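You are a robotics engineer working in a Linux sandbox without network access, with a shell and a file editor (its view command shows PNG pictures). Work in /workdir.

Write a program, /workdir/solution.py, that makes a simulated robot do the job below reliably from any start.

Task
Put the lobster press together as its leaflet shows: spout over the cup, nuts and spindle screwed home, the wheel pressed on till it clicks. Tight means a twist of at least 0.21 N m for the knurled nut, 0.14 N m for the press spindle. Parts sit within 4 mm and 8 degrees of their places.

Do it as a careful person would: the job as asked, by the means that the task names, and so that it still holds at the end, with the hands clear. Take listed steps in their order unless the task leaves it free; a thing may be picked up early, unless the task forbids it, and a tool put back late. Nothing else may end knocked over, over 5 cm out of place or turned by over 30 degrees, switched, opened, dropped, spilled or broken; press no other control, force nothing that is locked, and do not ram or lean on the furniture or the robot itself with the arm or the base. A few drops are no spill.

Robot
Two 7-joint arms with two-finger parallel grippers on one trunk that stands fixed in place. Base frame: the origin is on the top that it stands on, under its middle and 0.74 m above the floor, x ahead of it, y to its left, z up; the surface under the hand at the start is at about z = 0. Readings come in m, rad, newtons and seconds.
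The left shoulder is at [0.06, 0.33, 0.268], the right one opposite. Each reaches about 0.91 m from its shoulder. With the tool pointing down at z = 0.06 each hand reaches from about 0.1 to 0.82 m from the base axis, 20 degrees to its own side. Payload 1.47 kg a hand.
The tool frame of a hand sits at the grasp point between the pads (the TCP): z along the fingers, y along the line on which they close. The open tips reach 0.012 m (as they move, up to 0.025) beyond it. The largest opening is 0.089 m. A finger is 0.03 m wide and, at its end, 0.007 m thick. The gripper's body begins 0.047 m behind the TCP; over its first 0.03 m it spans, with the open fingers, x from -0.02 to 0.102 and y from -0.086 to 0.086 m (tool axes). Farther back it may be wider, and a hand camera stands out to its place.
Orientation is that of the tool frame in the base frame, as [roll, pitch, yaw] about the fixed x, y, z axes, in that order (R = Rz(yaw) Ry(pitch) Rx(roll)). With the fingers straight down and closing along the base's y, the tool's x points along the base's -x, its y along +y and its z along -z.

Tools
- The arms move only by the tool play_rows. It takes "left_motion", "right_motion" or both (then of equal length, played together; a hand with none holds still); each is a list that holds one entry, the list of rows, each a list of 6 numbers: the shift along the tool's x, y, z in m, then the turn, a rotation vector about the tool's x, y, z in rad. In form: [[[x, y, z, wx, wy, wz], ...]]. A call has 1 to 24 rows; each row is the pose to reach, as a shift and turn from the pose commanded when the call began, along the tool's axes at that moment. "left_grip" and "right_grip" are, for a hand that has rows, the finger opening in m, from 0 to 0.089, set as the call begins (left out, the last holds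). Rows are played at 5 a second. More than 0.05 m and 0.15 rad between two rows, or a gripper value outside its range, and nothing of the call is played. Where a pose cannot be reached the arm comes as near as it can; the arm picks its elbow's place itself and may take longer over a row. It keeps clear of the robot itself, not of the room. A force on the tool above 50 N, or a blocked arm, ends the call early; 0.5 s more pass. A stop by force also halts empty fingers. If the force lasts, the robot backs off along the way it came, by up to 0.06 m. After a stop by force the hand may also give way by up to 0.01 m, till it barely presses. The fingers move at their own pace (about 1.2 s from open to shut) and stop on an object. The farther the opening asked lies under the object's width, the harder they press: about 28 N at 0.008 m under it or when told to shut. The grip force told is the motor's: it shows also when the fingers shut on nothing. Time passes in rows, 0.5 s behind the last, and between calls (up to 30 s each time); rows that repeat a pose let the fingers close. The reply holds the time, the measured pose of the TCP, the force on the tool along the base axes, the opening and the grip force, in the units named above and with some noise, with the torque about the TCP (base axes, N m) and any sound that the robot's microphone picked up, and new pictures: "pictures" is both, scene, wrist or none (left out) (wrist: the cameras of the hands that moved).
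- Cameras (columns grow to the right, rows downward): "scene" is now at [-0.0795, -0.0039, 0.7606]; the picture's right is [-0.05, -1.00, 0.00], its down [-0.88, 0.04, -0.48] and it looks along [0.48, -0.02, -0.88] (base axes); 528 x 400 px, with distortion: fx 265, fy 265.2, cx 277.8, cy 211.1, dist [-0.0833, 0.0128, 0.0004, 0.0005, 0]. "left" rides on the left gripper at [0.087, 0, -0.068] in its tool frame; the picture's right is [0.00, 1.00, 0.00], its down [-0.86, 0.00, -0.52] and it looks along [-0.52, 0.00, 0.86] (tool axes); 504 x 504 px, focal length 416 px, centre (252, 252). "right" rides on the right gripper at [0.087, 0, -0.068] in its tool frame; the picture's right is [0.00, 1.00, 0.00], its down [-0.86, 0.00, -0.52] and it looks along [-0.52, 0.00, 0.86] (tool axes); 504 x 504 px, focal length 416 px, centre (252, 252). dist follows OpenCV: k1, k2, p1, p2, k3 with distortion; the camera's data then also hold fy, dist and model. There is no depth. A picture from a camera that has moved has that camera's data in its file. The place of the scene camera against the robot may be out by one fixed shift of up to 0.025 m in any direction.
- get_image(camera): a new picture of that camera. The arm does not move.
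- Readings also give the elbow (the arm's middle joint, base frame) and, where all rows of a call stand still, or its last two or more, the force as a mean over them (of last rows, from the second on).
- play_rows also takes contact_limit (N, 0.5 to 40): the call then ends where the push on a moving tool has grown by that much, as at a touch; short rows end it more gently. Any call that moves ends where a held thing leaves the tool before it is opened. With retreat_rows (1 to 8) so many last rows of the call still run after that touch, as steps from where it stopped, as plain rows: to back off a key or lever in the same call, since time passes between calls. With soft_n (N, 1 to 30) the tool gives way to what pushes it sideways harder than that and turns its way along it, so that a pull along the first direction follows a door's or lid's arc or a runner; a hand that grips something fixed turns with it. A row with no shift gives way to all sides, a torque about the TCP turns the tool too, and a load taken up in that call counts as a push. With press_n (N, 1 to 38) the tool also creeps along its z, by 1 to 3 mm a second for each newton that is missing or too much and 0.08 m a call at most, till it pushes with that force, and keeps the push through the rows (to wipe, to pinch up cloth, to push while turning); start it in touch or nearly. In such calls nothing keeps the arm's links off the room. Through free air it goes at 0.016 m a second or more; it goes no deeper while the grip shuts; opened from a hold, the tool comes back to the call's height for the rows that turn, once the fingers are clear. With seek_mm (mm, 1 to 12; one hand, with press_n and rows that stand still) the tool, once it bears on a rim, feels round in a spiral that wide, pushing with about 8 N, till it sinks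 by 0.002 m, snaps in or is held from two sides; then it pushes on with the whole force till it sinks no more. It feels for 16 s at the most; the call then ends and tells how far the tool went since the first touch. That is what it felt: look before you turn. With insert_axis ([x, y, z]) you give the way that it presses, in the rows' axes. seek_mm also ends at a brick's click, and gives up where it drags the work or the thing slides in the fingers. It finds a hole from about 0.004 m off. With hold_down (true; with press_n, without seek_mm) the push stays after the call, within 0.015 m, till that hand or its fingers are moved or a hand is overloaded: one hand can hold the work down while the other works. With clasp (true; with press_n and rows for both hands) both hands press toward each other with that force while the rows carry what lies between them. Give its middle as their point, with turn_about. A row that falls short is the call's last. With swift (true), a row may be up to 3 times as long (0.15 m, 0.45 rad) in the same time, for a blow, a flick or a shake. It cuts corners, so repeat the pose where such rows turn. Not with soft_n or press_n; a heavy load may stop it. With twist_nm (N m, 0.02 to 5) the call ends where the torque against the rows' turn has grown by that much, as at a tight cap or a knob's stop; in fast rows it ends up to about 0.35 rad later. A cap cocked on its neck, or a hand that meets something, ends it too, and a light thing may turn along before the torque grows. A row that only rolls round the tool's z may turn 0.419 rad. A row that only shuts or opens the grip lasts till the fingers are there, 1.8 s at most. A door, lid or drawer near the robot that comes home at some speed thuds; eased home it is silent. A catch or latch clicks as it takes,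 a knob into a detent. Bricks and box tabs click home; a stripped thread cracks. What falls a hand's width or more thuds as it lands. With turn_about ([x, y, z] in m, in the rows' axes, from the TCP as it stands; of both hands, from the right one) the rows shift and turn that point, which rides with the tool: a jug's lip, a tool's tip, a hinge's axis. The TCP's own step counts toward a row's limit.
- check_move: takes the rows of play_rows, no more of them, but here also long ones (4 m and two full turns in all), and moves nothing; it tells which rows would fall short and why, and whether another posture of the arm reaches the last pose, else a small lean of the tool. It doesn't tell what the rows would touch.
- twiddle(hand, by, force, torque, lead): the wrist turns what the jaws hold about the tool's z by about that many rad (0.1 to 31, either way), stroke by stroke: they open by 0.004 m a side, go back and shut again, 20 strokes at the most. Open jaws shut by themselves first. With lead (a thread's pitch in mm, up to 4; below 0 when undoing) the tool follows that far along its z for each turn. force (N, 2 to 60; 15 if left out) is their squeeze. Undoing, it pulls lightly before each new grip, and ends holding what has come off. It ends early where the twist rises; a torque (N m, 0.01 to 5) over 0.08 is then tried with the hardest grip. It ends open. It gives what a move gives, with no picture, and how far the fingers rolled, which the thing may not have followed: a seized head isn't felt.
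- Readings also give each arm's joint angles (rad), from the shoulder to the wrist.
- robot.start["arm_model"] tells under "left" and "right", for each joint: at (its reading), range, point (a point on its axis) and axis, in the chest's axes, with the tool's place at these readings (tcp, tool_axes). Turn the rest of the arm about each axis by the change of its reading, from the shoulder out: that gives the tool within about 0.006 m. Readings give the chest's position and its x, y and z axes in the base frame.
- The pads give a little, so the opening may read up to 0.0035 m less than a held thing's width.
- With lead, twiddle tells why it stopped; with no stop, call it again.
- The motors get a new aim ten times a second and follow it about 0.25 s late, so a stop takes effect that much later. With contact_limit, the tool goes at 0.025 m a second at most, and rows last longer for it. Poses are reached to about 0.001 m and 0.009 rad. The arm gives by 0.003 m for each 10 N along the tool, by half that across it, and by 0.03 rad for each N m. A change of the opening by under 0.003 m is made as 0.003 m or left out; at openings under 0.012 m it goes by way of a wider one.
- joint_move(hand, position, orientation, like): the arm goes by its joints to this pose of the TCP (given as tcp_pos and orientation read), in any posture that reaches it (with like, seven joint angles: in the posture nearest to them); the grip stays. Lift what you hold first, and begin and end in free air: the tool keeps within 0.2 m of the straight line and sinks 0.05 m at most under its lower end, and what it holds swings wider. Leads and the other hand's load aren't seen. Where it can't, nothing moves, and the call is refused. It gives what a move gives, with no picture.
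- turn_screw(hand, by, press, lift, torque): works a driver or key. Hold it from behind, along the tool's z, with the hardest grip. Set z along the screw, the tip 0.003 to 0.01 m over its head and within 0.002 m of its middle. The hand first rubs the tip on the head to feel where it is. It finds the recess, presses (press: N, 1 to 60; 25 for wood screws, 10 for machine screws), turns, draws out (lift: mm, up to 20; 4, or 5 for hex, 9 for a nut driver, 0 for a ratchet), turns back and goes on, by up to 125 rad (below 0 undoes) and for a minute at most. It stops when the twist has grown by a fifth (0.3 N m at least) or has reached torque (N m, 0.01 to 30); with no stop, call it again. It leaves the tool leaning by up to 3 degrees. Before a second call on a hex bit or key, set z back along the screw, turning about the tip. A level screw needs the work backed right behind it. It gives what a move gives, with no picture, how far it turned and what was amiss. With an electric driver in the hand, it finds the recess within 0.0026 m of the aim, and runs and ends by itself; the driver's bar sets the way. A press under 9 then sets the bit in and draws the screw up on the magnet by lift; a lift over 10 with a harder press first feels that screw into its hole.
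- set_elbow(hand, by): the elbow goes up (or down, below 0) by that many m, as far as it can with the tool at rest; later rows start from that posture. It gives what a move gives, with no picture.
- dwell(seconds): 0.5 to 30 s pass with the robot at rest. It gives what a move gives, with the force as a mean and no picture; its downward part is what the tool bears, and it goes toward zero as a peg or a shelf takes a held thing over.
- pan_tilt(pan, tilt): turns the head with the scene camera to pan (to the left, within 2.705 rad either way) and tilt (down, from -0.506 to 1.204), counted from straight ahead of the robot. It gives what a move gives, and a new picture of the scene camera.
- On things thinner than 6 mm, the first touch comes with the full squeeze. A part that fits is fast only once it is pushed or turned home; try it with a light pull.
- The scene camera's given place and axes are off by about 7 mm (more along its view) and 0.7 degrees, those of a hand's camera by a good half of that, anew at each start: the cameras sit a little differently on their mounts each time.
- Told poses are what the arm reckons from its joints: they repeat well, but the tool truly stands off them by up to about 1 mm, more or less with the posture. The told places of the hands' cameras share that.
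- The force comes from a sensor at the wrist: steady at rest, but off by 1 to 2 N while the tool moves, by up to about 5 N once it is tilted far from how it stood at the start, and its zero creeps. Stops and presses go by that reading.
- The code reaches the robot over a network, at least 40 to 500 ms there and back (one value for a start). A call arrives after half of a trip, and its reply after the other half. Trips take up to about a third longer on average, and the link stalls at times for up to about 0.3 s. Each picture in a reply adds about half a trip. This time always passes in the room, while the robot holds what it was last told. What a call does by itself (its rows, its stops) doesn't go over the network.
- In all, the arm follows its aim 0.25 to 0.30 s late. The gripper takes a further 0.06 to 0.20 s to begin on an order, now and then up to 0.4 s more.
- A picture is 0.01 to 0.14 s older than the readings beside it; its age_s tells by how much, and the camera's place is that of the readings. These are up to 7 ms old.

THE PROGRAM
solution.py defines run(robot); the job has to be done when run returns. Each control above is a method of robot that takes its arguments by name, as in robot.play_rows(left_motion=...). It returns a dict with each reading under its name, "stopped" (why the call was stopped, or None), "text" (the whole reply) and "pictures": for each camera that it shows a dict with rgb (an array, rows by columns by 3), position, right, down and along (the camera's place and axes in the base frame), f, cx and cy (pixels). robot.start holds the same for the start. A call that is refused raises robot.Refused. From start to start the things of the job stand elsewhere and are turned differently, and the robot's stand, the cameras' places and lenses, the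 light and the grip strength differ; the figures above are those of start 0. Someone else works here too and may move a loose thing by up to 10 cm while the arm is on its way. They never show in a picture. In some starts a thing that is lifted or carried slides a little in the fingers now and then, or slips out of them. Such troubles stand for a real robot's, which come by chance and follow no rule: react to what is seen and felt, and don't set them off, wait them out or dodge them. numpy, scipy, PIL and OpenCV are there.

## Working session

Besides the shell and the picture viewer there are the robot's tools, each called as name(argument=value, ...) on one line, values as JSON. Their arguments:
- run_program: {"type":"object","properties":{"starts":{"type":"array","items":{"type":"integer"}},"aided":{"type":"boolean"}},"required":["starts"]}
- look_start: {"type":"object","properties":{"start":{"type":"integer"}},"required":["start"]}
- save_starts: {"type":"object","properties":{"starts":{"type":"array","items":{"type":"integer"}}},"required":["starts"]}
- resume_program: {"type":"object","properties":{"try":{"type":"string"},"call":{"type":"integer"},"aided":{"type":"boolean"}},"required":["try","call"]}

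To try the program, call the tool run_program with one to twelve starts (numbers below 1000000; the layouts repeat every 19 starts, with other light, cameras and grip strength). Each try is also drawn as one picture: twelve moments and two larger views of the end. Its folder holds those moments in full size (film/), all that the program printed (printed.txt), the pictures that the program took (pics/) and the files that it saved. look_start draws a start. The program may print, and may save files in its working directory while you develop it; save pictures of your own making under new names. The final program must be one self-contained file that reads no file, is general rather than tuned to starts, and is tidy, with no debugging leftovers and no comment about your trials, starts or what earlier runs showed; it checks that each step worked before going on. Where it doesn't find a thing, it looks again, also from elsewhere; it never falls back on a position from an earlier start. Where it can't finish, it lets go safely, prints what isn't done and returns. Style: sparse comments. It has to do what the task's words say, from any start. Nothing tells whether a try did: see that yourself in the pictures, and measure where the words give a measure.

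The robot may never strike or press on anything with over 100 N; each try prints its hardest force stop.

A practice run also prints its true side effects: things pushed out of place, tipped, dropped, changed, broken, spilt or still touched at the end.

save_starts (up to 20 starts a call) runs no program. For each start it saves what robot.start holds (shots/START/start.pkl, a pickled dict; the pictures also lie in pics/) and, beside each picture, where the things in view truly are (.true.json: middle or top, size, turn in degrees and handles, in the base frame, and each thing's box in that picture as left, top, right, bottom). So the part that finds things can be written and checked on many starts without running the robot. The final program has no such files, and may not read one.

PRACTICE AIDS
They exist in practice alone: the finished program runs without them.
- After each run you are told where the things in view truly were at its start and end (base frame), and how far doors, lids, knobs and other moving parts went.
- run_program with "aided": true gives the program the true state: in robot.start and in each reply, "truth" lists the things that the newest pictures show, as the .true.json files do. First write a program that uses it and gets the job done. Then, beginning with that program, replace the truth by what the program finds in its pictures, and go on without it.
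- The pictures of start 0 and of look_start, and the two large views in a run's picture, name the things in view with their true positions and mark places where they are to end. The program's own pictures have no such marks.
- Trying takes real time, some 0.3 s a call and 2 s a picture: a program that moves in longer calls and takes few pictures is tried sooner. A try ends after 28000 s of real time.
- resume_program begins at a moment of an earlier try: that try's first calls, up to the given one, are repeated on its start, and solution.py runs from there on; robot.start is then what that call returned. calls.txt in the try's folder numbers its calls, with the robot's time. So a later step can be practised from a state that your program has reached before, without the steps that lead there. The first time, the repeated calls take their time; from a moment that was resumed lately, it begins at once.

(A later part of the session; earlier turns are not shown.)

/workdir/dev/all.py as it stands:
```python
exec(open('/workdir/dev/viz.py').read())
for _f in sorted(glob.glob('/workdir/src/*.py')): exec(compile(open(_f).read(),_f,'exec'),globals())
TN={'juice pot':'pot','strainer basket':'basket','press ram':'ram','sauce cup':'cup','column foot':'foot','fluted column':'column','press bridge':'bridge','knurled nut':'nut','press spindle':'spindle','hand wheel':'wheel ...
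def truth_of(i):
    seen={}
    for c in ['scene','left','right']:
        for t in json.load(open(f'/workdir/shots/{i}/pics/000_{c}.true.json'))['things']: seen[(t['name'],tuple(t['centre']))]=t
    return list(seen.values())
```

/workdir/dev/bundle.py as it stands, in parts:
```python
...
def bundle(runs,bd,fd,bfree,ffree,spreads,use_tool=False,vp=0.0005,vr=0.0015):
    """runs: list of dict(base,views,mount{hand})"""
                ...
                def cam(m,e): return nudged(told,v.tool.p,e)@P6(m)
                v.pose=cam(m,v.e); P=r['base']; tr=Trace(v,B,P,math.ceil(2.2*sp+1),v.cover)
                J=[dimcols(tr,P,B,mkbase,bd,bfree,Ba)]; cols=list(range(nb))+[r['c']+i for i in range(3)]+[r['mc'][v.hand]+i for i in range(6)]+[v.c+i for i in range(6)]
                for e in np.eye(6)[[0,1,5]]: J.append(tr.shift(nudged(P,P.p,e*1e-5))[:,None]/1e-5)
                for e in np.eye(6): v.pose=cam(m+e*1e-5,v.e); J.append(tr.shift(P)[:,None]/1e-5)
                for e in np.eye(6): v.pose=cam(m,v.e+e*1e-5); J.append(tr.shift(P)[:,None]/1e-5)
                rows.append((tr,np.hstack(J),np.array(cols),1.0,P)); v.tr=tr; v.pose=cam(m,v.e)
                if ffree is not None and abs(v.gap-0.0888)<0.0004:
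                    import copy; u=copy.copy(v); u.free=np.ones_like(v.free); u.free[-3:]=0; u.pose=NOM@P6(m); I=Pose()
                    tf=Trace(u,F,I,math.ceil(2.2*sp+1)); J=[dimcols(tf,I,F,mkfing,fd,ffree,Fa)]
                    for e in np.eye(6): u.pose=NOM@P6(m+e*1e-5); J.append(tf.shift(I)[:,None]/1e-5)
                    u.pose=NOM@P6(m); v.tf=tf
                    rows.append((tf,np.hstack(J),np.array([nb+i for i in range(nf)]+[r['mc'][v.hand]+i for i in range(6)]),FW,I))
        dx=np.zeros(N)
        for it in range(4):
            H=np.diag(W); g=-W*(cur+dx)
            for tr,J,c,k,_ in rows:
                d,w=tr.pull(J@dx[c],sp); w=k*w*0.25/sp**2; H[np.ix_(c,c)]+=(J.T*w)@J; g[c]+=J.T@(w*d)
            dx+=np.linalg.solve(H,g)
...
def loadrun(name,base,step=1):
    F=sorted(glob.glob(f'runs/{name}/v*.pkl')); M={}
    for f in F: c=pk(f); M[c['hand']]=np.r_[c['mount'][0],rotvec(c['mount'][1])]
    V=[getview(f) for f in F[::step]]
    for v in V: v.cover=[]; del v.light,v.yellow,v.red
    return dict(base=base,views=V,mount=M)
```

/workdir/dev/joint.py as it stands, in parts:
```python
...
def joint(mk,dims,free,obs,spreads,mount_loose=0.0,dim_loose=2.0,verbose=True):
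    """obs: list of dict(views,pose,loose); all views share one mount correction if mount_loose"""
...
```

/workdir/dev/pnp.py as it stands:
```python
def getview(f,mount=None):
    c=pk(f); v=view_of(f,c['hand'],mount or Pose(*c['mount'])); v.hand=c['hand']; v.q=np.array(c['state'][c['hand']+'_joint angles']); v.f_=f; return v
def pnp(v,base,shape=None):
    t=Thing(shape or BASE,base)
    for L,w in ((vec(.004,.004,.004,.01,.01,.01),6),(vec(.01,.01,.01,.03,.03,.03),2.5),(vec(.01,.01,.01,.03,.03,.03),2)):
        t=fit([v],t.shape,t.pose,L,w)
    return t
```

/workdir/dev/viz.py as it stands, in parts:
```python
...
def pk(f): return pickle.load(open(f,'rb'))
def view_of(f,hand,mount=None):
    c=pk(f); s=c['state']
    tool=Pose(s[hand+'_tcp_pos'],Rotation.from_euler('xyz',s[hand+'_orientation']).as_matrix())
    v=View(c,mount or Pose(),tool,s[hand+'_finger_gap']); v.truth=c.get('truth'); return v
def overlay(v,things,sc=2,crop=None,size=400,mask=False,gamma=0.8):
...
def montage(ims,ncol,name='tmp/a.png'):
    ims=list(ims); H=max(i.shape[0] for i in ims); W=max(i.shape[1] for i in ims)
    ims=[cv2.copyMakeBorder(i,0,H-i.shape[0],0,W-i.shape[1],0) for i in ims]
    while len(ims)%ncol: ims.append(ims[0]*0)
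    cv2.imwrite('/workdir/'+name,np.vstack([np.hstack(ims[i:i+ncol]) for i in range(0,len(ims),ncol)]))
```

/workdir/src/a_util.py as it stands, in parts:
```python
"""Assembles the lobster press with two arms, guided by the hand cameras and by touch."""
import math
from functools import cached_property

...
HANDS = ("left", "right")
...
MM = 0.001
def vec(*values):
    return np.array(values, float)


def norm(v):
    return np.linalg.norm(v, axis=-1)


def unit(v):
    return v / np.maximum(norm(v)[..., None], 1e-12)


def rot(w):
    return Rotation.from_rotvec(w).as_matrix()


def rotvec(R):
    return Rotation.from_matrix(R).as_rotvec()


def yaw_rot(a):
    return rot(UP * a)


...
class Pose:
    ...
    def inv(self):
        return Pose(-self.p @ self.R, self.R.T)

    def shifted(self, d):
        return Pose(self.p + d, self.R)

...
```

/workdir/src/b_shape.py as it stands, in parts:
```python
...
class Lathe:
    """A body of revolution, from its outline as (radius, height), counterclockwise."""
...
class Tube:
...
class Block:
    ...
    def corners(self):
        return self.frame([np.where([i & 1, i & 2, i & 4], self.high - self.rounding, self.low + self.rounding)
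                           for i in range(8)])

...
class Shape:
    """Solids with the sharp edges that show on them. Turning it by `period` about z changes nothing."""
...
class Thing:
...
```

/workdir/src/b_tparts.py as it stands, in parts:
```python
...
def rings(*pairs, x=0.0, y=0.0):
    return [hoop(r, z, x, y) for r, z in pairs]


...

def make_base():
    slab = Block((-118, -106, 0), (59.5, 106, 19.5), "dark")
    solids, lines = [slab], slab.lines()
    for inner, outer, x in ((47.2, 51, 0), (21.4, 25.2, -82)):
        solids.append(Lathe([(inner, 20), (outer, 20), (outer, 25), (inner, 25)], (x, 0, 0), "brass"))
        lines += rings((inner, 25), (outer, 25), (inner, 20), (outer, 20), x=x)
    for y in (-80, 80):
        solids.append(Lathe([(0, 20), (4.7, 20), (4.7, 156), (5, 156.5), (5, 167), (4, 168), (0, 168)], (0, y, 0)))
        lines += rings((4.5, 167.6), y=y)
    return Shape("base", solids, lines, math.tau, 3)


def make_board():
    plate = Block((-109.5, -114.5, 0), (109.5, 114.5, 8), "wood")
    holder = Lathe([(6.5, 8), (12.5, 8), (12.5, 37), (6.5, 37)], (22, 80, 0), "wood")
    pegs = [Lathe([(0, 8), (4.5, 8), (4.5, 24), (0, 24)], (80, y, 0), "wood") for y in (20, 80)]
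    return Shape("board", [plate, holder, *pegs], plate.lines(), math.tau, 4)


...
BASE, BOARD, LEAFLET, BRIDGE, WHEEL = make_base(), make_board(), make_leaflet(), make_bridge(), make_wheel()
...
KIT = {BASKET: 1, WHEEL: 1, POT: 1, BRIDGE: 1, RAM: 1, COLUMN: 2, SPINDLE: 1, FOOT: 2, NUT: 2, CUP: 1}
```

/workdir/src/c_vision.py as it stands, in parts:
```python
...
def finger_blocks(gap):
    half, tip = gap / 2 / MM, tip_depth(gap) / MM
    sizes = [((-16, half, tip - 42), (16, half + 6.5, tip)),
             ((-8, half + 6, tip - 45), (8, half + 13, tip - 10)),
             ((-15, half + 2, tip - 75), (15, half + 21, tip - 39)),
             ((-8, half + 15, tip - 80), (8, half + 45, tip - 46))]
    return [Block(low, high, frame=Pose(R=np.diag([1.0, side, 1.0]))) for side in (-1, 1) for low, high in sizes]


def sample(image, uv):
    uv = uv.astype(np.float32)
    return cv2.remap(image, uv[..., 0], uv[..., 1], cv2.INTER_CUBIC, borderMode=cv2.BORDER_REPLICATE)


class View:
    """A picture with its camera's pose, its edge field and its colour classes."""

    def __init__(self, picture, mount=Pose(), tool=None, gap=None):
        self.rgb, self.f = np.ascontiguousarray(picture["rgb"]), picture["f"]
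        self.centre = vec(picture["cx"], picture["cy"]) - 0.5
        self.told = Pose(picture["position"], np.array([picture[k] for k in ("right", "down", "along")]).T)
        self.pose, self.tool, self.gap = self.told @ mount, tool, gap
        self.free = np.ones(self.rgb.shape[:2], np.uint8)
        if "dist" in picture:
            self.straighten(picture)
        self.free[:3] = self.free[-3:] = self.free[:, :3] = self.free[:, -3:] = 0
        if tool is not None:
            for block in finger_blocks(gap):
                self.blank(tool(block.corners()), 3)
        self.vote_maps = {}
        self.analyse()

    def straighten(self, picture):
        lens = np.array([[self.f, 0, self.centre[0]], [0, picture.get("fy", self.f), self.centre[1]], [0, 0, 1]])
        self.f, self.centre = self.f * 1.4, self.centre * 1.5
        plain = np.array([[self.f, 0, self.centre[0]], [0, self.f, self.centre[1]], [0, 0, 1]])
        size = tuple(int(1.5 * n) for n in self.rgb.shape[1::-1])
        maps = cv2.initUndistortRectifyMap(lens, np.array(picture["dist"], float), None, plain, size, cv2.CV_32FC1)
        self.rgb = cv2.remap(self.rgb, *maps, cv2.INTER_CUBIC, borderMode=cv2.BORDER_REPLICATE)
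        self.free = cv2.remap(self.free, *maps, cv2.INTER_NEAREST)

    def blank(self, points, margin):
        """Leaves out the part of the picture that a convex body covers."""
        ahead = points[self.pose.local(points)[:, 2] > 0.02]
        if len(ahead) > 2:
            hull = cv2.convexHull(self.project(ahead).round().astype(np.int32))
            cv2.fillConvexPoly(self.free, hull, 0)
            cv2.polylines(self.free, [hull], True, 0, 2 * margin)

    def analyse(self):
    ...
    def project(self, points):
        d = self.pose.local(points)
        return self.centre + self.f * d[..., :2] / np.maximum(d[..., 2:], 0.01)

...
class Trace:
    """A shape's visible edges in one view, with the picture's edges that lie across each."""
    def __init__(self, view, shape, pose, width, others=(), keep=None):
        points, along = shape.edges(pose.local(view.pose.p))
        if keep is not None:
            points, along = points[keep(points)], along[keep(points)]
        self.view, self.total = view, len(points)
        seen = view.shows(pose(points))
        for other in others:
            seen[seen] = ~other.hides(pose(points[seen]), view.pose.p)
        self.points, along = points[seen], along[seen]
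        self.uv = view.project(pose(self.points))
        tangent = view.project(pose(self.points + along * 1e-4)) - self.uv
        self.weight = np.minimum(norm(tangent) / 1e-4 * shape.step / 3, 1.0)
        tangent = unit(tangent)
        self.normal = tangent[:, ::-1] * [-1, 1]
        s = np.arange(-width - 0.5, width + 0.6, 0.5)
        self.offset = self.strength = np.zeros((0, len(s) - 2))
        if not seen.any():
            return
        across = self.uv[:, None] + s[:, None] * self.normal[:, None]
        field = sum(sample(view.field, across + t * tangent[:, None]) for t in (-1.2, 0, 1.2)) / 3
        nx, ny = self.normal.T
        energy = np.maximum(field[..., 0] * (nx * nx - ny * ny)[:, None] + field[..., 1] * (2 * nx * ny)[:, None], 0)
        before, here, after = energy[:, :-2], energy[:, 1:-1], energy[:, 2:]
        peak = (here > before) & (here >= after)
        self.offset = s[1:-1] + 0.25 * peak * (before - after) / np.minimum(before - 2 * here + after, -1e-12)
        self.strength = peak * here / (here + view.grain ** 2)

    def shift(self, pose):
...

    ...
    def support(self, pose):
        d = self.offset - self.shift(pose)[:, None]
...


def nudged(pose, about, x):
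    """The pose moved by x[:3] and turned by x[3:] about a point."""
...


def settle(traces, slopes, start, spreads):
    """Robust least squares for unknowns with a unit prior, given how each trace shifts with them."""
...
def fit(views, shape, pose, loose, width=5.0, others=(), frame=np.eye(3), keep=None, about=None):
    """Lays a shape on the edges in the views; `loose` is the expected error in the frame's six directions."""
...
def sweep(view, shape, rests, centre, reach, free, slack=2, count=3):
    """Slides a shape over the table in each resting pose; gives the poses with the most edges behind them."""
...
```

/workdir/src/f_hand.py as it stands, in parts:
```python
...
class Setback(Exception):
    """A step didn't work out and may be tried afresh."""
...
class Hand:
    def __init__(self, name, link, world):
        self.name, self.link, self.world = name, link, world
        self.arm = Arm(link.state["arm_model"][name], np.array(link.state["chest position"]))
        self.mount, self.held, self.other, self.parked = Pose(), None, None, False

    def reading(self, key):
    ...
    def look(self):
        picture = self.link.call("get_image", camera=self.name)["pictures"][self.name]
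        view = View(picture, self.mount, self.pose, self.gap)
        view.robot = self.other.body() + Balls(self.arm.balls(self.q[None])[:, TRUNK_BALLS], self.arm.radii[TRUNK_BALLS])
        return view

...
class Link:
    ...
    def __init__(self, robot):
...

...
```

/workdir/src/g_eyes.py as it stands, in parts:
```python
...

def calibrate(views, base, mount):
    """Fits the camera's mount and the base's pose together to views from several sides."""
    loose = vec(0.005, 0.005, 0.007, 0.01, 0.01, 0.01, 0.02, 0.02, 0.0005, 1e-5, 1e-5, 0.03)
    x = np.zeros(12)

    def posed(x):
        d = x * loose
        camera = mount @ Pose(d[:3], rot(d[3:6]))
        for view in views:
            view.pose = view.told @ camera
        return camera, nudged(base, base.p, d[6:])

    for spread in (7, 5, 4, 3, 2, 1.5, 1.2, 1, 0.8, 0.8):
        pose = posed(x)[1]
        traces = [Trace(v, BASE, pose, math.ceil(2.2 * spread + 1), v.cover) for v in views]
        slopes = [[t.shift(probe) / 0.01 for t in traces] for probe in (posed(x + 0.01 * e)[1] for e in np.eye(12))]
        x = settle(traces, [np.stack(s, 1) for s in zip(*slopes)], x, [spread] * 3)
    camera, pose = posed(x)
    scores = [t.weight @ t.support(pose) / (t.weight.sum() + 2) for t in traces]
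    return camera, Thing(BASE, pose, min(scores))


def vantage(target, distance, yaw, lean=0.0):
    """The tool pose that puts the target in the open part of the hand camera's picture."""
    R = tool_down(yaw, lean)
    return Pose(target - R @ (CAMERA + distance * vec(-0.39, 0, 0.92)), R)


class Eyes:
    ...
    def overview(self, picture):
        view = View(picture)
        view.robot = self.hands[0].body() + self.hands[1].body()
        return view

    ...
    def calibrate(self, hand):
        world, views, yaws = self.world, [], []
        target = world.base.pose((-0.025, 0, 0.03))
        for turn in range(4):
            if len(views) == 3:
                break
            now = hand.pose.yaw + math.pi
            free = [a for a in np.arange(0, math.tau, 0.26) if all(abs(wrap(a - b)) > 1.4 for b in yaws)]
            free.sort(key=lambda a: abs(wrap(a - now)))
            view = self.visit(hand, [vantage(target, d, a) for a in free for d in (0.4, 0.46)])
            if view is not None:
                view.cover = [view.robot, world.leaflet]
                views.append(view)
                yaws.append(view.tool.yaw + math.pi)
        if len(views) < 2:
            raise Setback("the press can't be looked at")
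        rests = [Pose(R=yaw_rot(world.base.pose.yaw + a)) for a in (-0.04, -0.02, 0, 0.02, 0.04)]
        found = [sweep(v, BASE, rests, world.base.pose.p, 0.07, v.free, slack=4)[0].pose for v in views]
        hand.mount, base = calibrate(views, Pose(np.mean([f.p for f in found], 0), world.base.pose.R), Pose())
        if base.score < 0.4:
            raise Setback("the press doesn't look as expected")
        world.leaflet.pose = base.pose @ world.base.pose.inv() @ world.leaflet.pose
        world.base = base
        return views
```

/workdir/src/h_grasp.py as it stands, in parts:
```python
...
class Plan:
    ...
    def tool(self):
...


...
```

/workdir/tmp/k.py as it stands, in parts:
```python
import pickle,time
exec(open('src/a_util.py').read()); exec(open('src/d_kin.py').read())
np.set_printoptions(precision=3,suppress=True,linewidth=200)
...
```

View /workdir/tmp/a.png

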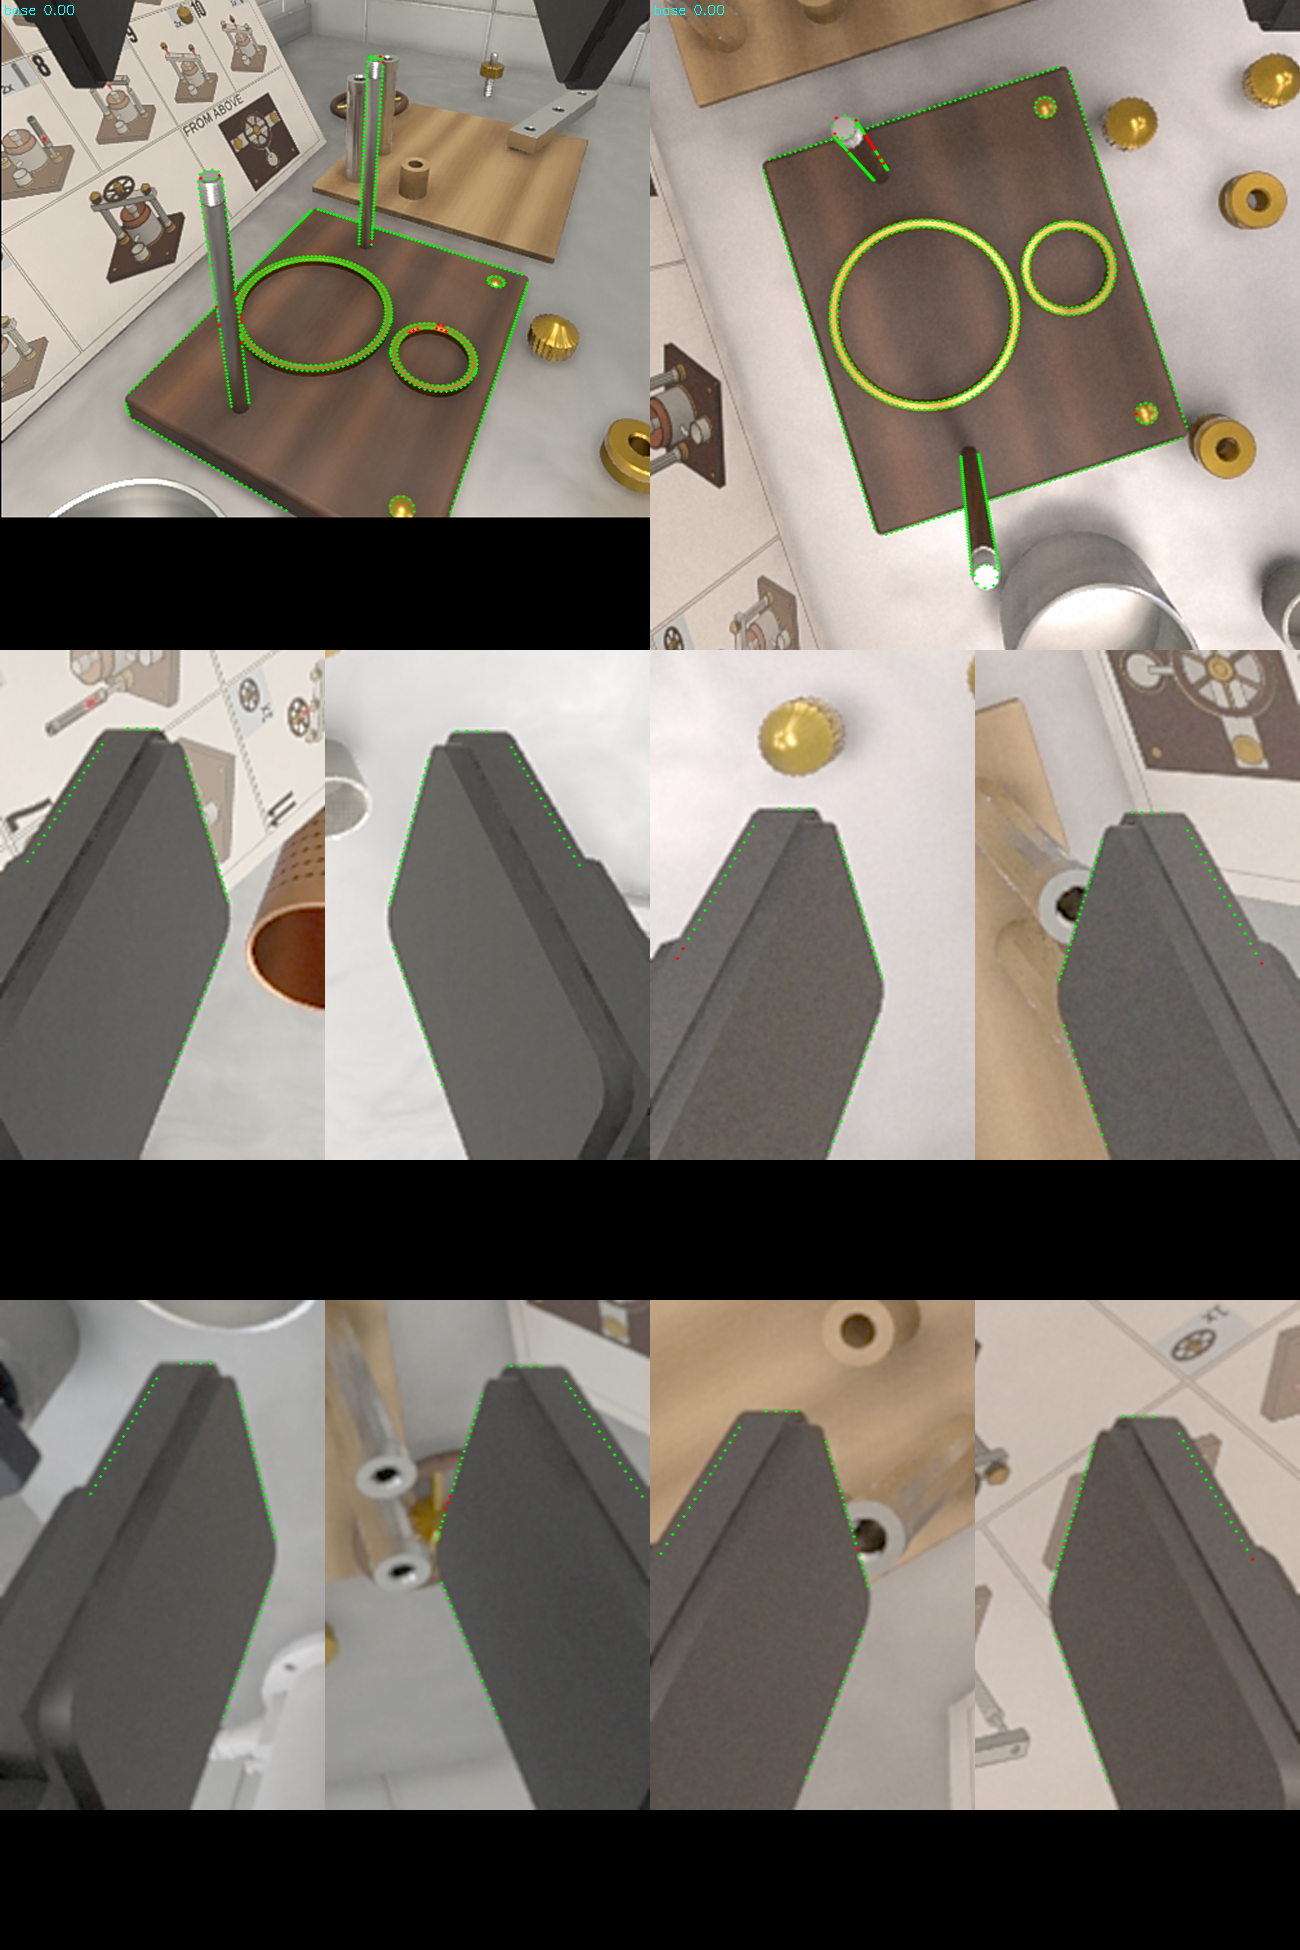

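```bash
cd /workdir; python - <<'E'
s=open('src/c_vision.py').read()
s=s.replace("""        self.strength = peak * here / (here + view.grain ** 2)
""","""        halo = 0.2 * (cv2.dilate(here, np.ones((1, 17))) - here)
        self.strength = peak * here / (here + halo + view.grain ** 2)
""")
open('src/c_vision.py','w').write(s)
E
cat > tmp/c9.py <<'E'
exec(open('dev/all.py').read()); exec(open('dev/pnp.py').read()); exec(open('dev/joint.py').read()); exec(open('dev/bundle.py').read())
BD,FD,R=pk('tmp/b2.pkl'); FD['t']=7.7
runs=[loadrun(n,Pose(p,yaw_rot(y))) for n,(p,y,_,_) in zip(('010_start7','010_start3'),R)]
for r,(p,y,m,E) in zip(runs,R): r['mount']=m
FW=0.2
bundle(runs,BD,FD,[k for k in BD if k not in('vr','ri','ro','ci','co')],['zt','zp','xf','t'],[2,1.5,1.2,1],use_tool=True,vp=0.0006,vr=0.002)
bundle(runs,BD,FD,list(BD),['zt','zp','xf','t'],[0.8,0.7,0.7,0.7],use_tool=True,vp=0.0006,vr=0.002)
pickle.dump((BD,FD,[(r['base'].p,r['base'].yaw,r['mount'],[v.e for v in r['views']]) for r in runs]),open('tmp/b3.pkl','wb'))
for r in runs:
  for h in HANDS: print(h,(np.mean([v.e for v in r['views'] if v.hand==h],0)*1000).round(2),(np.std([v.e for v in r['views'] if v.hand==h],0)*1000).round(2))
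E
python tmp/c9.py
```

```text
x0=-117.51(0.06), x1=61.55(0.05), hy=107.53(0.05), top=19.91(0.21), rr=3.62(0.23), rz=25.35(0.11), cx=-81.92(0.05), ry=80.01(0.04), rad=4.72(0.02), rt=167.53(0.14), rtr=4.14(0.04), rx=0.01(0.04), vx=-98.09(0.08), vy=87.94(0.08)
zt=11.55(0.20), zp=11.32(0.17), xf=-14.13(0.13), t=7.76(0.08)
[ 0.3863 -0.0464  0.    ] 0.0002 {'right': [2.3, 0.1, -1.1, 0.7, -3.7, -1.9], 'left': [0.4, -7.4, 1.4, 1.5, -0.5, -4.0]}
  view err rms [0.26 0.36 0.4  1.32 0.82 0.5 ] score 0.901 fing 0.929
[0.3861 0.0542 0.    ] -0.0006 {'right': [-4.2, 1.8, -1.0, 1.5, 3.8, -3.2], 'left': [0.7, -2.0, 1.7, 7.0, 5.5, -6.7]}
  view err rms [0.19 0.18 0.23 0.56 0.58 0.51] score 0.904 fing 0.928
x0=-117.58(0.20), x1=61.59(0.11), hy=107.59(0.18), top=19.88(0.16), rr=3.59(0.17), ri=47.16(0.08), ro=50.99(0.09), rz=25.36(0.08), ci=21.39(0.04), co=25.19(0.05), cx=-81.96(0.14), ry=80.08(0.14), rad=4.75(0.01), rt=167.80(0.26), rtr=3.99(0.03), rx=0.00(0.03), vx=-98.12(0.17), vy=87.96(0.16), vr=5.60(0.04)
zt=11.47(0.37), zp=11.13(0.58), xf=-14.04(0.24), t=7.83(0.17)
[ 0.3863 -0.0464  0.    ] 0.0002 {'right': [2.3, 0.1, -1.3, 0.6, -3.7, -1.9], 'left': [0.4, -7.4, 1.2, 1.3, -0.4, -4.0]}
  view err rms [0.29 0.36 0.5  1.44 0.91 0.61] score 0.916 fing 0.944
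[0.3862 0.0541 0.    ] -0.0005 {'right': [-4.2, 1.9, -1.2, 1.5, 3.9, -3.4], 'left': [0.7, -2.0, 1.5, 7.0, 5.6, -6.8]}
  view err rms [0.24 0.22 0.27 0.71 0.76 0.62] score 0.915 fing 0.937
left [-0.2   0.31 -0.64  1.82  0.55 -0.06] [0.24 0.17 0.27 0.56 0.86 0.54]
right [ 0.19 -0.3  -0.04 -0.57 -0.22 -0.11] [0.17 0.21 0.17 0.53 0.77 0.66]
left [-0.02  0.02  0.27 -0.32 -0.49 -0.03] [0.25 0.21 0.17 0.66 0.52 0.62]
right [ 0.02 -0.03  0.12 -0.47 -0.45 -0.1 ] [0.23 0.22 0.16 0.48 0.67 0.62]
```

```bash
cd /workdir; python - <<'E'
s=open('src/b_tparts.py').read()
old=s[s.index('def make_base():'):s.index('def make_board():')]
new='''def make_base():
    solids, lines = [Block((-117.5, -107.5, 0), (61.5, 107.5, 19.9), "dark", rounding=3.6)], []
    for inner, outer, x in ((47.15, 51, 0), (21.4, 25.2, -82)):
        solids.append(Lathe([(inner, 20), (outer, 20), (outer, 25.35), (inner, 25.35)], (x, 0, 0), "brass"))
        lines += rings((inner, 25.35), (outer, 25.35), x=x)
    for side in (-1, 1):
        solids.append(Lathe([(0, 20), (4.75, 20), (4.75, 166.8), (3.8, 167.8), (0, 167.8)], (0, 80 * side, 0)))
        lines += rings((4, 167.8), y=80 * side) + rings((5.6, 20.3), x=-98, y=88 * side)
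    return Shape("base", solids, lines, math.tau, 3)


'''
s=s.replace(old,new); open('src/b_tparts.py','w').write(s)
s=open('src/c_vision.py').read()
s=s.replace('''    def __init__(self, picture, mount=Pose(), tool=None, gap=None):
        self.rgb, self.f = np.ascontiguousarray(picture["rgb"]), picture["f"]
        self.centre = vec(picture["cx"], picture["cy"]) - 0.5
        self.told = Pose(picture["position"], np.array([picture[k] for k in ("right", "down", "along")]).T)
        self.pose, self.tool, self.gap = self.told @ mount, tool, gap
        self.free = np.ones(self.rgb.shape[:2], np.uint8)
        if "dist" in picture:
            self.straighten(picture)
        self.free[:3] = self.free[-3:] = self.free[:, :3] = self.free[:, -3:] = 0
        if tool is not None:
            for block in finger_blocks(gap):
                self.blank(tool(block.corners()), 3)
        self.vote_maps = {}
        self.analyse()
''','''    def __init__(self, picture, pose):
        self.rgb, self.f, self.pose = np.ascontiguousarray(picture["rgb"]), picture["f"], pose
        self.centre = vec(picture["cx"], picture["cy"]) - 0.5
        self.frame = np.ones(self.rgb.shape[:2], np.uint8)
        if "dist" in picture:
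            self.straighten(picture)
        self.frame[:3] = self.frame[-3:] = self.frame[:, :3] = self.frame[:, -3:] = 0
        self.free, self.vote_maps, self.tool, self.gap = self.frame, {}, None, None
        self.analyse()

    def mount_on(self, tool, mount, gap):
        self.tool, self.gap, self.pose, self.free = tool, gap, tool @ mount, self.frame.copy()
        for block in finger_blocks(gap):
            self.blank(tool(block.corners()), 3)
''')
s=s.replace("self.free = cv2.remap(self.free, *maps, cv2.INTER_NEAREST)","self.frame = cv2.remap(self.frame, *maps, cv2.INTER_NEAREST)")
s=s.replace('''def sample(image, uv):''','''def told_pose(picture):
    return Pose(picture["position"], np.array([picture[k] for k in ("right", "down", "along")]).T)


def sample(image, uv):''')
s=s.replace("((-16, half, tip - 42), (16, half + 6.5, tip))","((-15, half, tip - 42), (15.5, half + 7.8, tip))")
open('src/c_vision.py','w').write(s)

s=open('src/f_hand.py').read()
s=s.replace('''        self.mount, self.held, self.other, self.parked = Pose(), None, None, False
''','''        self.mount = self.pose.inv() @ told_pose(link.state["pictures"][name])
        self.held, self.other, self.site, self.parked = None, None, None, False
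''')
s=s.replace('''        view = View(picture, self.mount, self.pose, self.gap)
''','''        view = View(picture, self.pose @ self.mount)
        view.mount_on(self.pose, self.mount, self.gap)
''')
open('src/f_hand.py','w').write(s)

s=open('src/g_eyes.py').read()
old=s[s.index('def calibrate(views'):s.index('def vantage(')]
new='''FINGER_EDGES = [[(15, 46.4, 11.5), (15, 50.4, 11.5)], [(12, 44.4, 11.2), (-11, 44.4, 11.2)],
                [(-14.05, 44.4, 8.2), (-14.05, 44.4, -8.8)], [(15, 52.2, 10), (15, 52.2, -4)]]
FINGERS = Shape("fingers", [Tube([(0, 0, -60), (0, 0, -61)], 0.1)],
                [np.array(edge) * [1, side, 1] for edge in FINGER_EDGES for side in (-1, 1)], math.tau, 1)


def mount_by_fingers(views, mount):
    """Shifts the camera so that the wide-open fingers are where all the pictures show them."""
    lens = copy.copy(views[0])
    lens.pose = mount
    field = np.mean([v.field / np.sqrt(norm(v.field)[..., None] + 1e-9) for v in views], 0)
    field = cv2.GaussianBlur(field.astype(np.float32), (0, 0), 1.2)
    points, along = (np.vstack(x) for x in zip(*FINGERS.creases))
    tx, ty = unit(lens.project(points + 1e-4 * along) - lens.project(points)).T
    across, deep = np.arange(-13, 13.1, 0.5) * MM, np.arange(-12, 12.1, 1.0) * MM
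    shifts = np.stack(np.meshgrid(across, across, deep), -1).reshape(-1, 3) @ mount.R.T
    scores = []
    for some in np.array_split(shifts, 16):
        found = sample(field, lens.project(points - some[:, None]))
        scores.append(found[..., 0] @ (ty * ty - tx * tx) - found[..., 1] @ (2 * tx * ty))
    return mount.shifted(shifts[np.concatenate(scores).argmax()])


def calibrate(views, base, mount):
    """Fits the camera's mount and the base's pose together, to the fingers and the base as seen from several sides."""
    loose = vec(0.004, 0.004, 0.004, 0.006, 0.006, 0.006, 0.02, 0.02, 0.0005, 0.001, 0.001, 0.03)
    x = np.zeros(12)
    near = [copy.copy(v) for v in views]
    for view in near:
        view.free = view.frame

    def posed(x):
        d = x * loose
        camera = nudged(mount, vec(0, 0, 0), d[:6])
        for view, twin in zip(views, near):
            view.pose, twin.pose = view.tool @ camera, camera
        return camera, [nudged(base, base.p, d[6:])] * len(views) + [Pose()] * len(near)

    for spread in (6, 4.5, 3, 2, 1.5, 1.2, 1, 0.8, 0.7):
        pose = posed(x)[1][0]
        traces = [Trace(v, BASE, pose, math.ceil(2.2 * spread + 1), v.cover) for v in views]
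        traces += [Trace(v, FINGERS, Pose(), 3) for v in near]
        slopes = [[t.shift(p) / 0.01 for t, p in zip(traces, posed(x + 0.01 * e)[1])] for e in np.eye(12)]
        x = settle(traces, [np.stack(s, 1) for s in zip(*slopes)], x, [spread] * 3)
    camera, poses = posed(x)
    scores = [t.weight @ t.support(p) / (t.weight.sum() + 2) for t, p in zip(traces, poses)]
    return camera, Thing(BASE, poses[0], min(min(scores[:len(views)]), max(scores[len(views):])))


'''
s=s.replace(old,new).replace("view = View(picture)\n","view = View(picture, told_pose(picture))\n")
open('src/g_eyes.py','w').write(s)
s=open('src/a_util.py').read(); open('src/a_util.py','w').write(s.replace("import math\n","import copy\nimport math\n"))
s=open('dev/viz.py').read()
s=s.replace("v=View(c,mount or Pose(),tool,s[hand+'_finger_gap']); v.truth","mount=mount or tool.inv()@told_pose(c); v=View(c,tool@mount); v.mount_on(tool,mount,s[hand+'_finger_gap']); v.told=told_pose(c); v.cover=[]; v.truth")
open('dev/viz.py','w').write(s)
open('dev/pnp.py','w').write('''def getview(f,mount=None):
    c=pk(f)
    if mount is None and norm(c['mount'][0])>0.05: mount=Pose(*c['mount'])
    v=view_of(f,c['hand'],mount); v.hand=c['hand']; v.f_=f; v.state=c['state']; v.held=c.get('held'); return v
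_a=math.asin(0.5168); NOM=Pose(vec(0.087,0,-0.068),np.array([[0,1,0],[-math.cos(_a),0,-math.sin(_a)],[-math.sin(_a),0,math.cos(_a)]]).T)
SH={s.name:s for s in KIT}
''')
E
cat > tmp/c10.py <<'E'
exec(open('dev/all.py').read()); exec(open('dev/pnp.py').read())
BD,FD,R=pk('tmp/b3.pkl')
for n,(p,y,M,E) in zip(('010_start7','010_start3'),R):
    F=sorted(glob.glob(f'runs/{n}/v*.pkl'))
    for h in HANDS:
        idx=[i for i,f in enumerate(F) if pk(f)['hand']==h]; ref=NOM@Pose(M[h][:3],rot(M[h][3:]))
        e=np.mean([E[i] for i in idx],0); b=Pose(p,yaw_rot(y)); bref=nudged(b,b((0,0,.28)),-e)
        for sub in ([0,1,2],[0,1],[3,6],[4,7],[3,5,7],[0,5],[10,15],[0,11]):
            V=[getview(F[idx[i]]) for i in sub]; t0=time.time()
            m0=mount_by_fingers(V,V[0].tool.inv()@V[0].told)
            for v in V: v.mount_on(v.tool,m0,v.gap)
            found=[sweep(v,BASE,[Pose(R=yaw_rot(a)) for a in(-.02,0,.02)],b.p,0.07,v.free,slack=4)[0].pose for v in V]
            m,B=calibrate(V,Pose(np.mean([f.p for f in found],0),yaw_rot(0.01)),m0)
            pt=ref.inv()((0,0,.02))
            print(n[-1],h[0],sub,'tcp',((m(pt)-ref(pt))*1e3).round(2),'rot',(rotvec(m.R@ref.R.T)*1e3).round(1),'rodtop',((B.pose((0,0,.168))-bref((0,0,.168)))*1e3).round(2),'yaw',round((B.pose.yaw-bref.yaw)*1e3,1),round(B.score,2),round(time.time()-t0,1))
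E
python tmp/c10.py
```

```text
7 l [0, 1, 2] tcp [-0.01  0.    0.01] rot [-0.3 -0.1  0.2] rodtop [-0.01 -0.05  0.32] yaw 0.0 0.87 1.0
7 l [0, 1] tcp [-0.   -0.01  0.02] rot [-1.2  0.8 -1. ] rodtop [ 0.18  0.29 -0.07] yaw 0.9 0.9 0.8
7 l [3, 6] tcp [-0.05  0.    0.01] rot [ 1.4 -0.8  2.1] rodtop [ 0.   -0.16  0.33] yaw -2.5 0.88 1.1
7 l [4, 7] tcp [-0.01  0.01 -0.  ] rot [-0.7  0.1 -0.5] rodtop [ 0.22 -0.1   0.4 ] yaw 0.4 0.88 1.0
7 l [3, 5, 7] tcp [-0.03 -0.   -0.02] rot [ 1.1 -0.5  1.3] rodtop [ 0.03 -0.31  0.43] yaw -1.5 0.84 1.1
7 l [0, 5] tcp [-0.07 -0.02 -0.01] rot [-0.  -2.7 -1.1] rodtop [ 0.01 -0.58  0.19] yaw 0.8 0.91 0.8
7 l [10, 15] tcp [-0.01 -0.02  0.02] rot [1.7 0.1 0.7] rodtop [0.22 0.13 0.02] yaw -0.4 0.82 0.8
7 l [0, 11] tcp [ 0.06 -0.09 -0.  ] rot [-4.   2.2 -7. ] rodtop [ 1.34  0.63 -0.38] yaw 5.9 0.81 0.8
7 r [0, 1, 2] tcp [-0.01 -0.02  0.06] rot [ 0.4  0.7 -0.1] rodtop [-0.04 -0.21  0.05] yaw -0.1 0.89 1.0
7 r [0, 1] tcp [-0.01 -0.04  0.06] rot [-0.5  0.6 -1.2] rodtop [-0.18  0.17  0.01] yaw 0.5 0.92 0.8
7 r [3, 6] tcp [-0.08 -0.    0.11] rot [-0.8 -1.3 -1.1] rodtop [0.11 0.12 0.13] yaw 1.1 0.91 0.8
7 r [4, 7] tcp [-0.02 -0.01  0.09] rot [-0.2 -0.4 -0.6] rodtop [-0.16  0.17  0.12] yaw -0.5 0.9 0.8
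7 r [3, 5, 7] tcp [-0.06 -0.02  0.08] rot [-0.9 -1.  -1.4] rodtop [-0.02  0.19  0.2 ] yaw 1.5 0.87 1.0
7 r [0, 5] tcp [-0.01 -0.06  0.06] rot [-1.5  1.  -2.3] rodtop [-0.24  0.42 -0.08] yaw 2.6 0.89 0.8
7 r [10, 15] tcp [-0.05 -0.01  0.1 ] rot [-0.4 -0.5 -1.1] rodtop [-0.01 -0.01  0.1 ] yaw 1.6 0.85 0.8
7 r [0, 11] tcp [-0.04 -0.11  0.08] rot [-4.2 -0.3 -6.9] rodtop [ 0.11  1.59 -0.01] yaw 6.8 0.85 0.8
3 l [0, 1, 2] tcp [-0.04  0.    0.12] rot [0.7 0.1 1.2] rodtop [ 0.04  0.23 -0.1 ] yaw -1.1 0.89 1.0
3 l [0, 1] tcp [-0.03  0.02  0.11] rot [1.7 0.7 2.2] rodtop [-0.11  0.55 -0.15] yaw -1.8 0.91 0.8
3 l [3, 6] tcp [-0.01 -0.    0.1 ] rot [0.2 0.8 0.6] rodtop [-0.12  0.27 -0.14] yaw 0.2 0.9 0.8
3 l [4, 7] tcp [-0.04  0.01  0.08] rot [-0.  -0.4  0.3] rodtop [ 0.07 -0.09  0.05] yaw -0.4 0.89 0.8
3 l [3, 5, 7] tcp [-0.02 -0.    0.11] rot [-0.   0.6  0.9] rodtop [-0.06  0.05  0.06] yaw -1.0 0.88 1.0
3 l [0, 5] tcp [-0.05  0.04  0.12] rot [ 1.9 -0.1  3.3] rodtop [-0.17  0.31 -0.09] yaw -3.2 0.91 0.8
3 l [10, 15] tcp [-0.03  0.02  0.12] rot [-0.   1.1  0.2] rodtop [-0.14 -0.31 -0.03] yaw 0.1 0.9 0.8
3 l [0, 11] tcp [-0.03  0.04  0.07] rot [ 3.1 -0.3  4.3] rodtop [-0.63  0.3  -0.09] yaw -4.6 0.83 0.8
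3 r [0, 1, 2] tcp [-0.02 -0.02  0.1 ] rot [0.6 1.  0.1] rodtop [-0.05  0.18 -0.07] yaw 0.3 0.88 1.0
3 r [0, 1] tcp [-0.03 -0.02  0.08] rot [1.  0.8 0.8] rodtop [-0.14  0.05 -0.08] yaw -0.6 0.89 0.8
3 r [3, 6] tcp [-0.07 -0.    0.14] rot [ 0.9 -0.2  0.2] rodtop [-0.09  0.01  0.04] yaw 0.8 0.89 0.8
3 r [4, 7] tcp [-0.06  0.01  0.08] rot [-0.3 -1.1 -0.3] rodtop [-0.2  -0.04  0.08] yaw -0.4 0.91 0.8
3 r [3, 5, 7] tcp [-0.06  0.    0.13] rot [ 1.  -1.   0.3] rodtop [ 0.03 -0.05  0.02] yaw -0.3 0.84 0.9
3 r [0, 5] tcp [-0.05 -0.03  0.09] rot [ 0.1 -0.2 -0.5] rodtop [ 0.27  0.33 -0.09] yaw 0.4 0.86 0.8
3 r [10, 15] tcp [-0.06 -0.04  0.1 ] rot [-0.9  0.5 -2.3] rodtop [0.18 0.02 0.06] yaw 2.7 0.81 0.8
3 r [0, 11] tcp [-0.09  0.01  0.08] rot [ 3.2 -2.5  4. ] rodtop [ 0.42 -1.02  0.51] yaw -3.5 0.84 0.8
```

```bash
cd /workdir; python - <<'E'
s=open('src/g_eyes.py').read()
old=s[s.index('        rests = [Pose(R=yaw_rot(world.base.pose.yaw + a)) for a in (-0.04'):]
new='''        mount = mount_by_fingers(views, hand.mount)
        for view in views:
            view.mount_on(view.tool, mount, view.gap)
        rests = [Pose(R=yaw_rot(world.base.pose.yaw + a)) for a in (-0.04, -0.02, 0, 0.02, 0.04)]
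        found = [sweep(v, BASE, rests, world.base.pose.p, 0.07, v.free, slack=4)[0].pose for v in views]
        mount, base = calibrate(views, Pose(np.median([f.p for f in found], 0), world.base.pose.R), mount)
        if base.score < 0.5:
            raise Setback("the press doesn't look as expected")
        hand.mount, hand.site = mount, base.pose
        level = Pose(base.pose.p * [1, 1, 0], yaw_rot(base.pose.yaw))
        world.leaflet.pose = level @ world.base.pose.inv() @ world.leaflet.pose
        world.base.pose = level
        return views
'''
open('src/g_eyes.py','w').write(s.replace(old,new))
E
cat > tmp/c11.py <<'E'
exec(open('dev/all.py').read()); exec(open('dev/pnp.py').read())
out={}
for run,sets,b in (('009_start0',((1,2,3),(4,5,6)),(.386,.054,0)),('008_start0',((1,2,3),(7,8,9)),(.386,.054,0))):
  for idx in sets:
    V=[getview(f'runs/{run}/v{i:03d}.pkl') for i in idx]
    m0=mount_by_fingers(V,V[0].tool.inv()@V[0].told)
    for v in V: v.mount_on(v.tool,m0,v.gap)
    m,B=calibrate(V,Pose(b),m0); d=NOM.inv()@m
    print(run,V[0].hand,(d.p*1e3).round(2),(rotvec(d.R)*1e3).round(1),(B.pose.p*1e3).round(2),(rotvec(B.pose.R)*1e3).round(1),round(B.score,2))
    out[run,V[0].hand]=(m.p,m.R,B.pose.p,B.pose.R)
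pickle.dump(out,open('tmp/m9.pkl','wb'))
ims=[]
for n in (9,14,19,24,29,34,39,44,49,54):
    f=f'runs/009_start0/v{n:03d}.pkl'; h=pk(f)['hand']; M=out['009_start0',h]; v=getview(f,Pose(*M[:2])); sh=SH[v.held[0]]; held=Pose(*v.held[1:])
    t=fit([v],sh,v.tool@held,vec(.002,.002,.002,.004,.004,.01),8,frame=v.tool.R,about=v.tool((0,0,.015)))
    t2=fit([v],sh,t.pose,vec(.002,.002,.002,.02,.03,.02),3,frame=v.tool.R,about=v.tool((0,0,.015)))
    d=v.tool.inv()@t.pose; print(sh.name,(d.p*1e3).round(1),'was',(held.p*1e3).round(1),(rotvec(d.R@held.R.T)*1e3).round(),round(t.score,2),'free',((v.tool.inv()@t2.pose).p*1e3).round(1),(rotvec((v.tool.inv()@t2.pose).R@held.R.T)*1e3).round(),round(t2.score,2))
    if n not in(34,44): ims.append(overlay(v,[t],crop=t,size=400))
montage(ims,4)
E
python tmp/c11.py
```

```text
009_start0 right [ 1.18 -0.07  2.16] [ 8.4 -4.4 -1.1] [3.8566e+02 5.4290e+01 9.0000e-02] [0.3 0.2 0.2] 0.9
009_start0 left [ 0.46 -0.35 -1.25] [ 0.2 -3.3 -0.1] [386.11  54.38   0.51] [0.3 0.5 1.5] 0.91
008_start0 left [ 0.59 -0.29 -1.27] [ 0.7 -4.4 -0.3] [386.19  54.     0.78] [-0.5  0.   0.5] 0.86
008_start0 right [ 1.02 -0.09  2.14] [ 8.4 -3.2 -1.9] [ 3.8546e+02  5.4190e+01 -9.0000e-02] [-0.   0.8  3.1] 0.9
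cup [-1.2 -0.  32.2] was [ 0.2  0.  33.5] [ 0. -4.  0.] 0.64 free [-3.5 -0.  33.3] [  1. -29.  -0.] 0.68
pot [ -0.2 -42.9  58.5] was [  0.2 -43.3  61.1] [-2.  2. -1.] 0.76 free [ -0.2 -42.8  58.5] [-4.  2. -0.] 0.76
basket [-1.5  0.4 81.2] was [ 0.2  0.  82.1] [-2.  2.  0.] 0.76 free [-1.5  0.4 81.2] [-2.  2.  1.] 0.76
ram [-1.600e+00  1.000e-01  1.012e+02] was [  0.3   0.  103. ] [ 0. -5. -0.] 0.73 free [-1.600e+00  1.000e-01  1.009e+02] [ -0. -12.  -0.] 0.75
foot [-2.7 -0.1 30.4] was [ 0.5  0.  29.1] [-0.  7.  0.] 0.46 free [-1.5 -0.  29.6] [-2. 40.  0.] 0.68
foot [-3.6  0.2 31.6] was [-0.4  0.  29.3] [-1.  6.  0.] 0.49 free [-2.  -0.1 30.5] [ 1. 42.  0.] 0.61
column [ -0.9   0.3 102. ] was [ -0.    0.  102.6] [-4. -7.  0.] 0.7 free [ -1.    0.5 101.2] [-10. -20.   0.] 0.8
column [  0.6  -0.  101.8] was [  0.    0.  103.1] [-4. -3. -0.] 0.62 free [ -0.7   0.5 101.5] [-14. -20.  -0.] 0.72
bridge [11.   0.  27.9] was [13.4  0.  29.1] [ 1. -3.  4.] 0.63 free [11.  -0.1 27.9] [ 6. -4.  2.] 0.64
nut [-2.7  0.  28.2] was [ 0.3  0.  28.3] [ 0. -0. -0.] 0.54 free [-3.3 -0.1 28.6] [ 5. -8. -0.] 0.57
```

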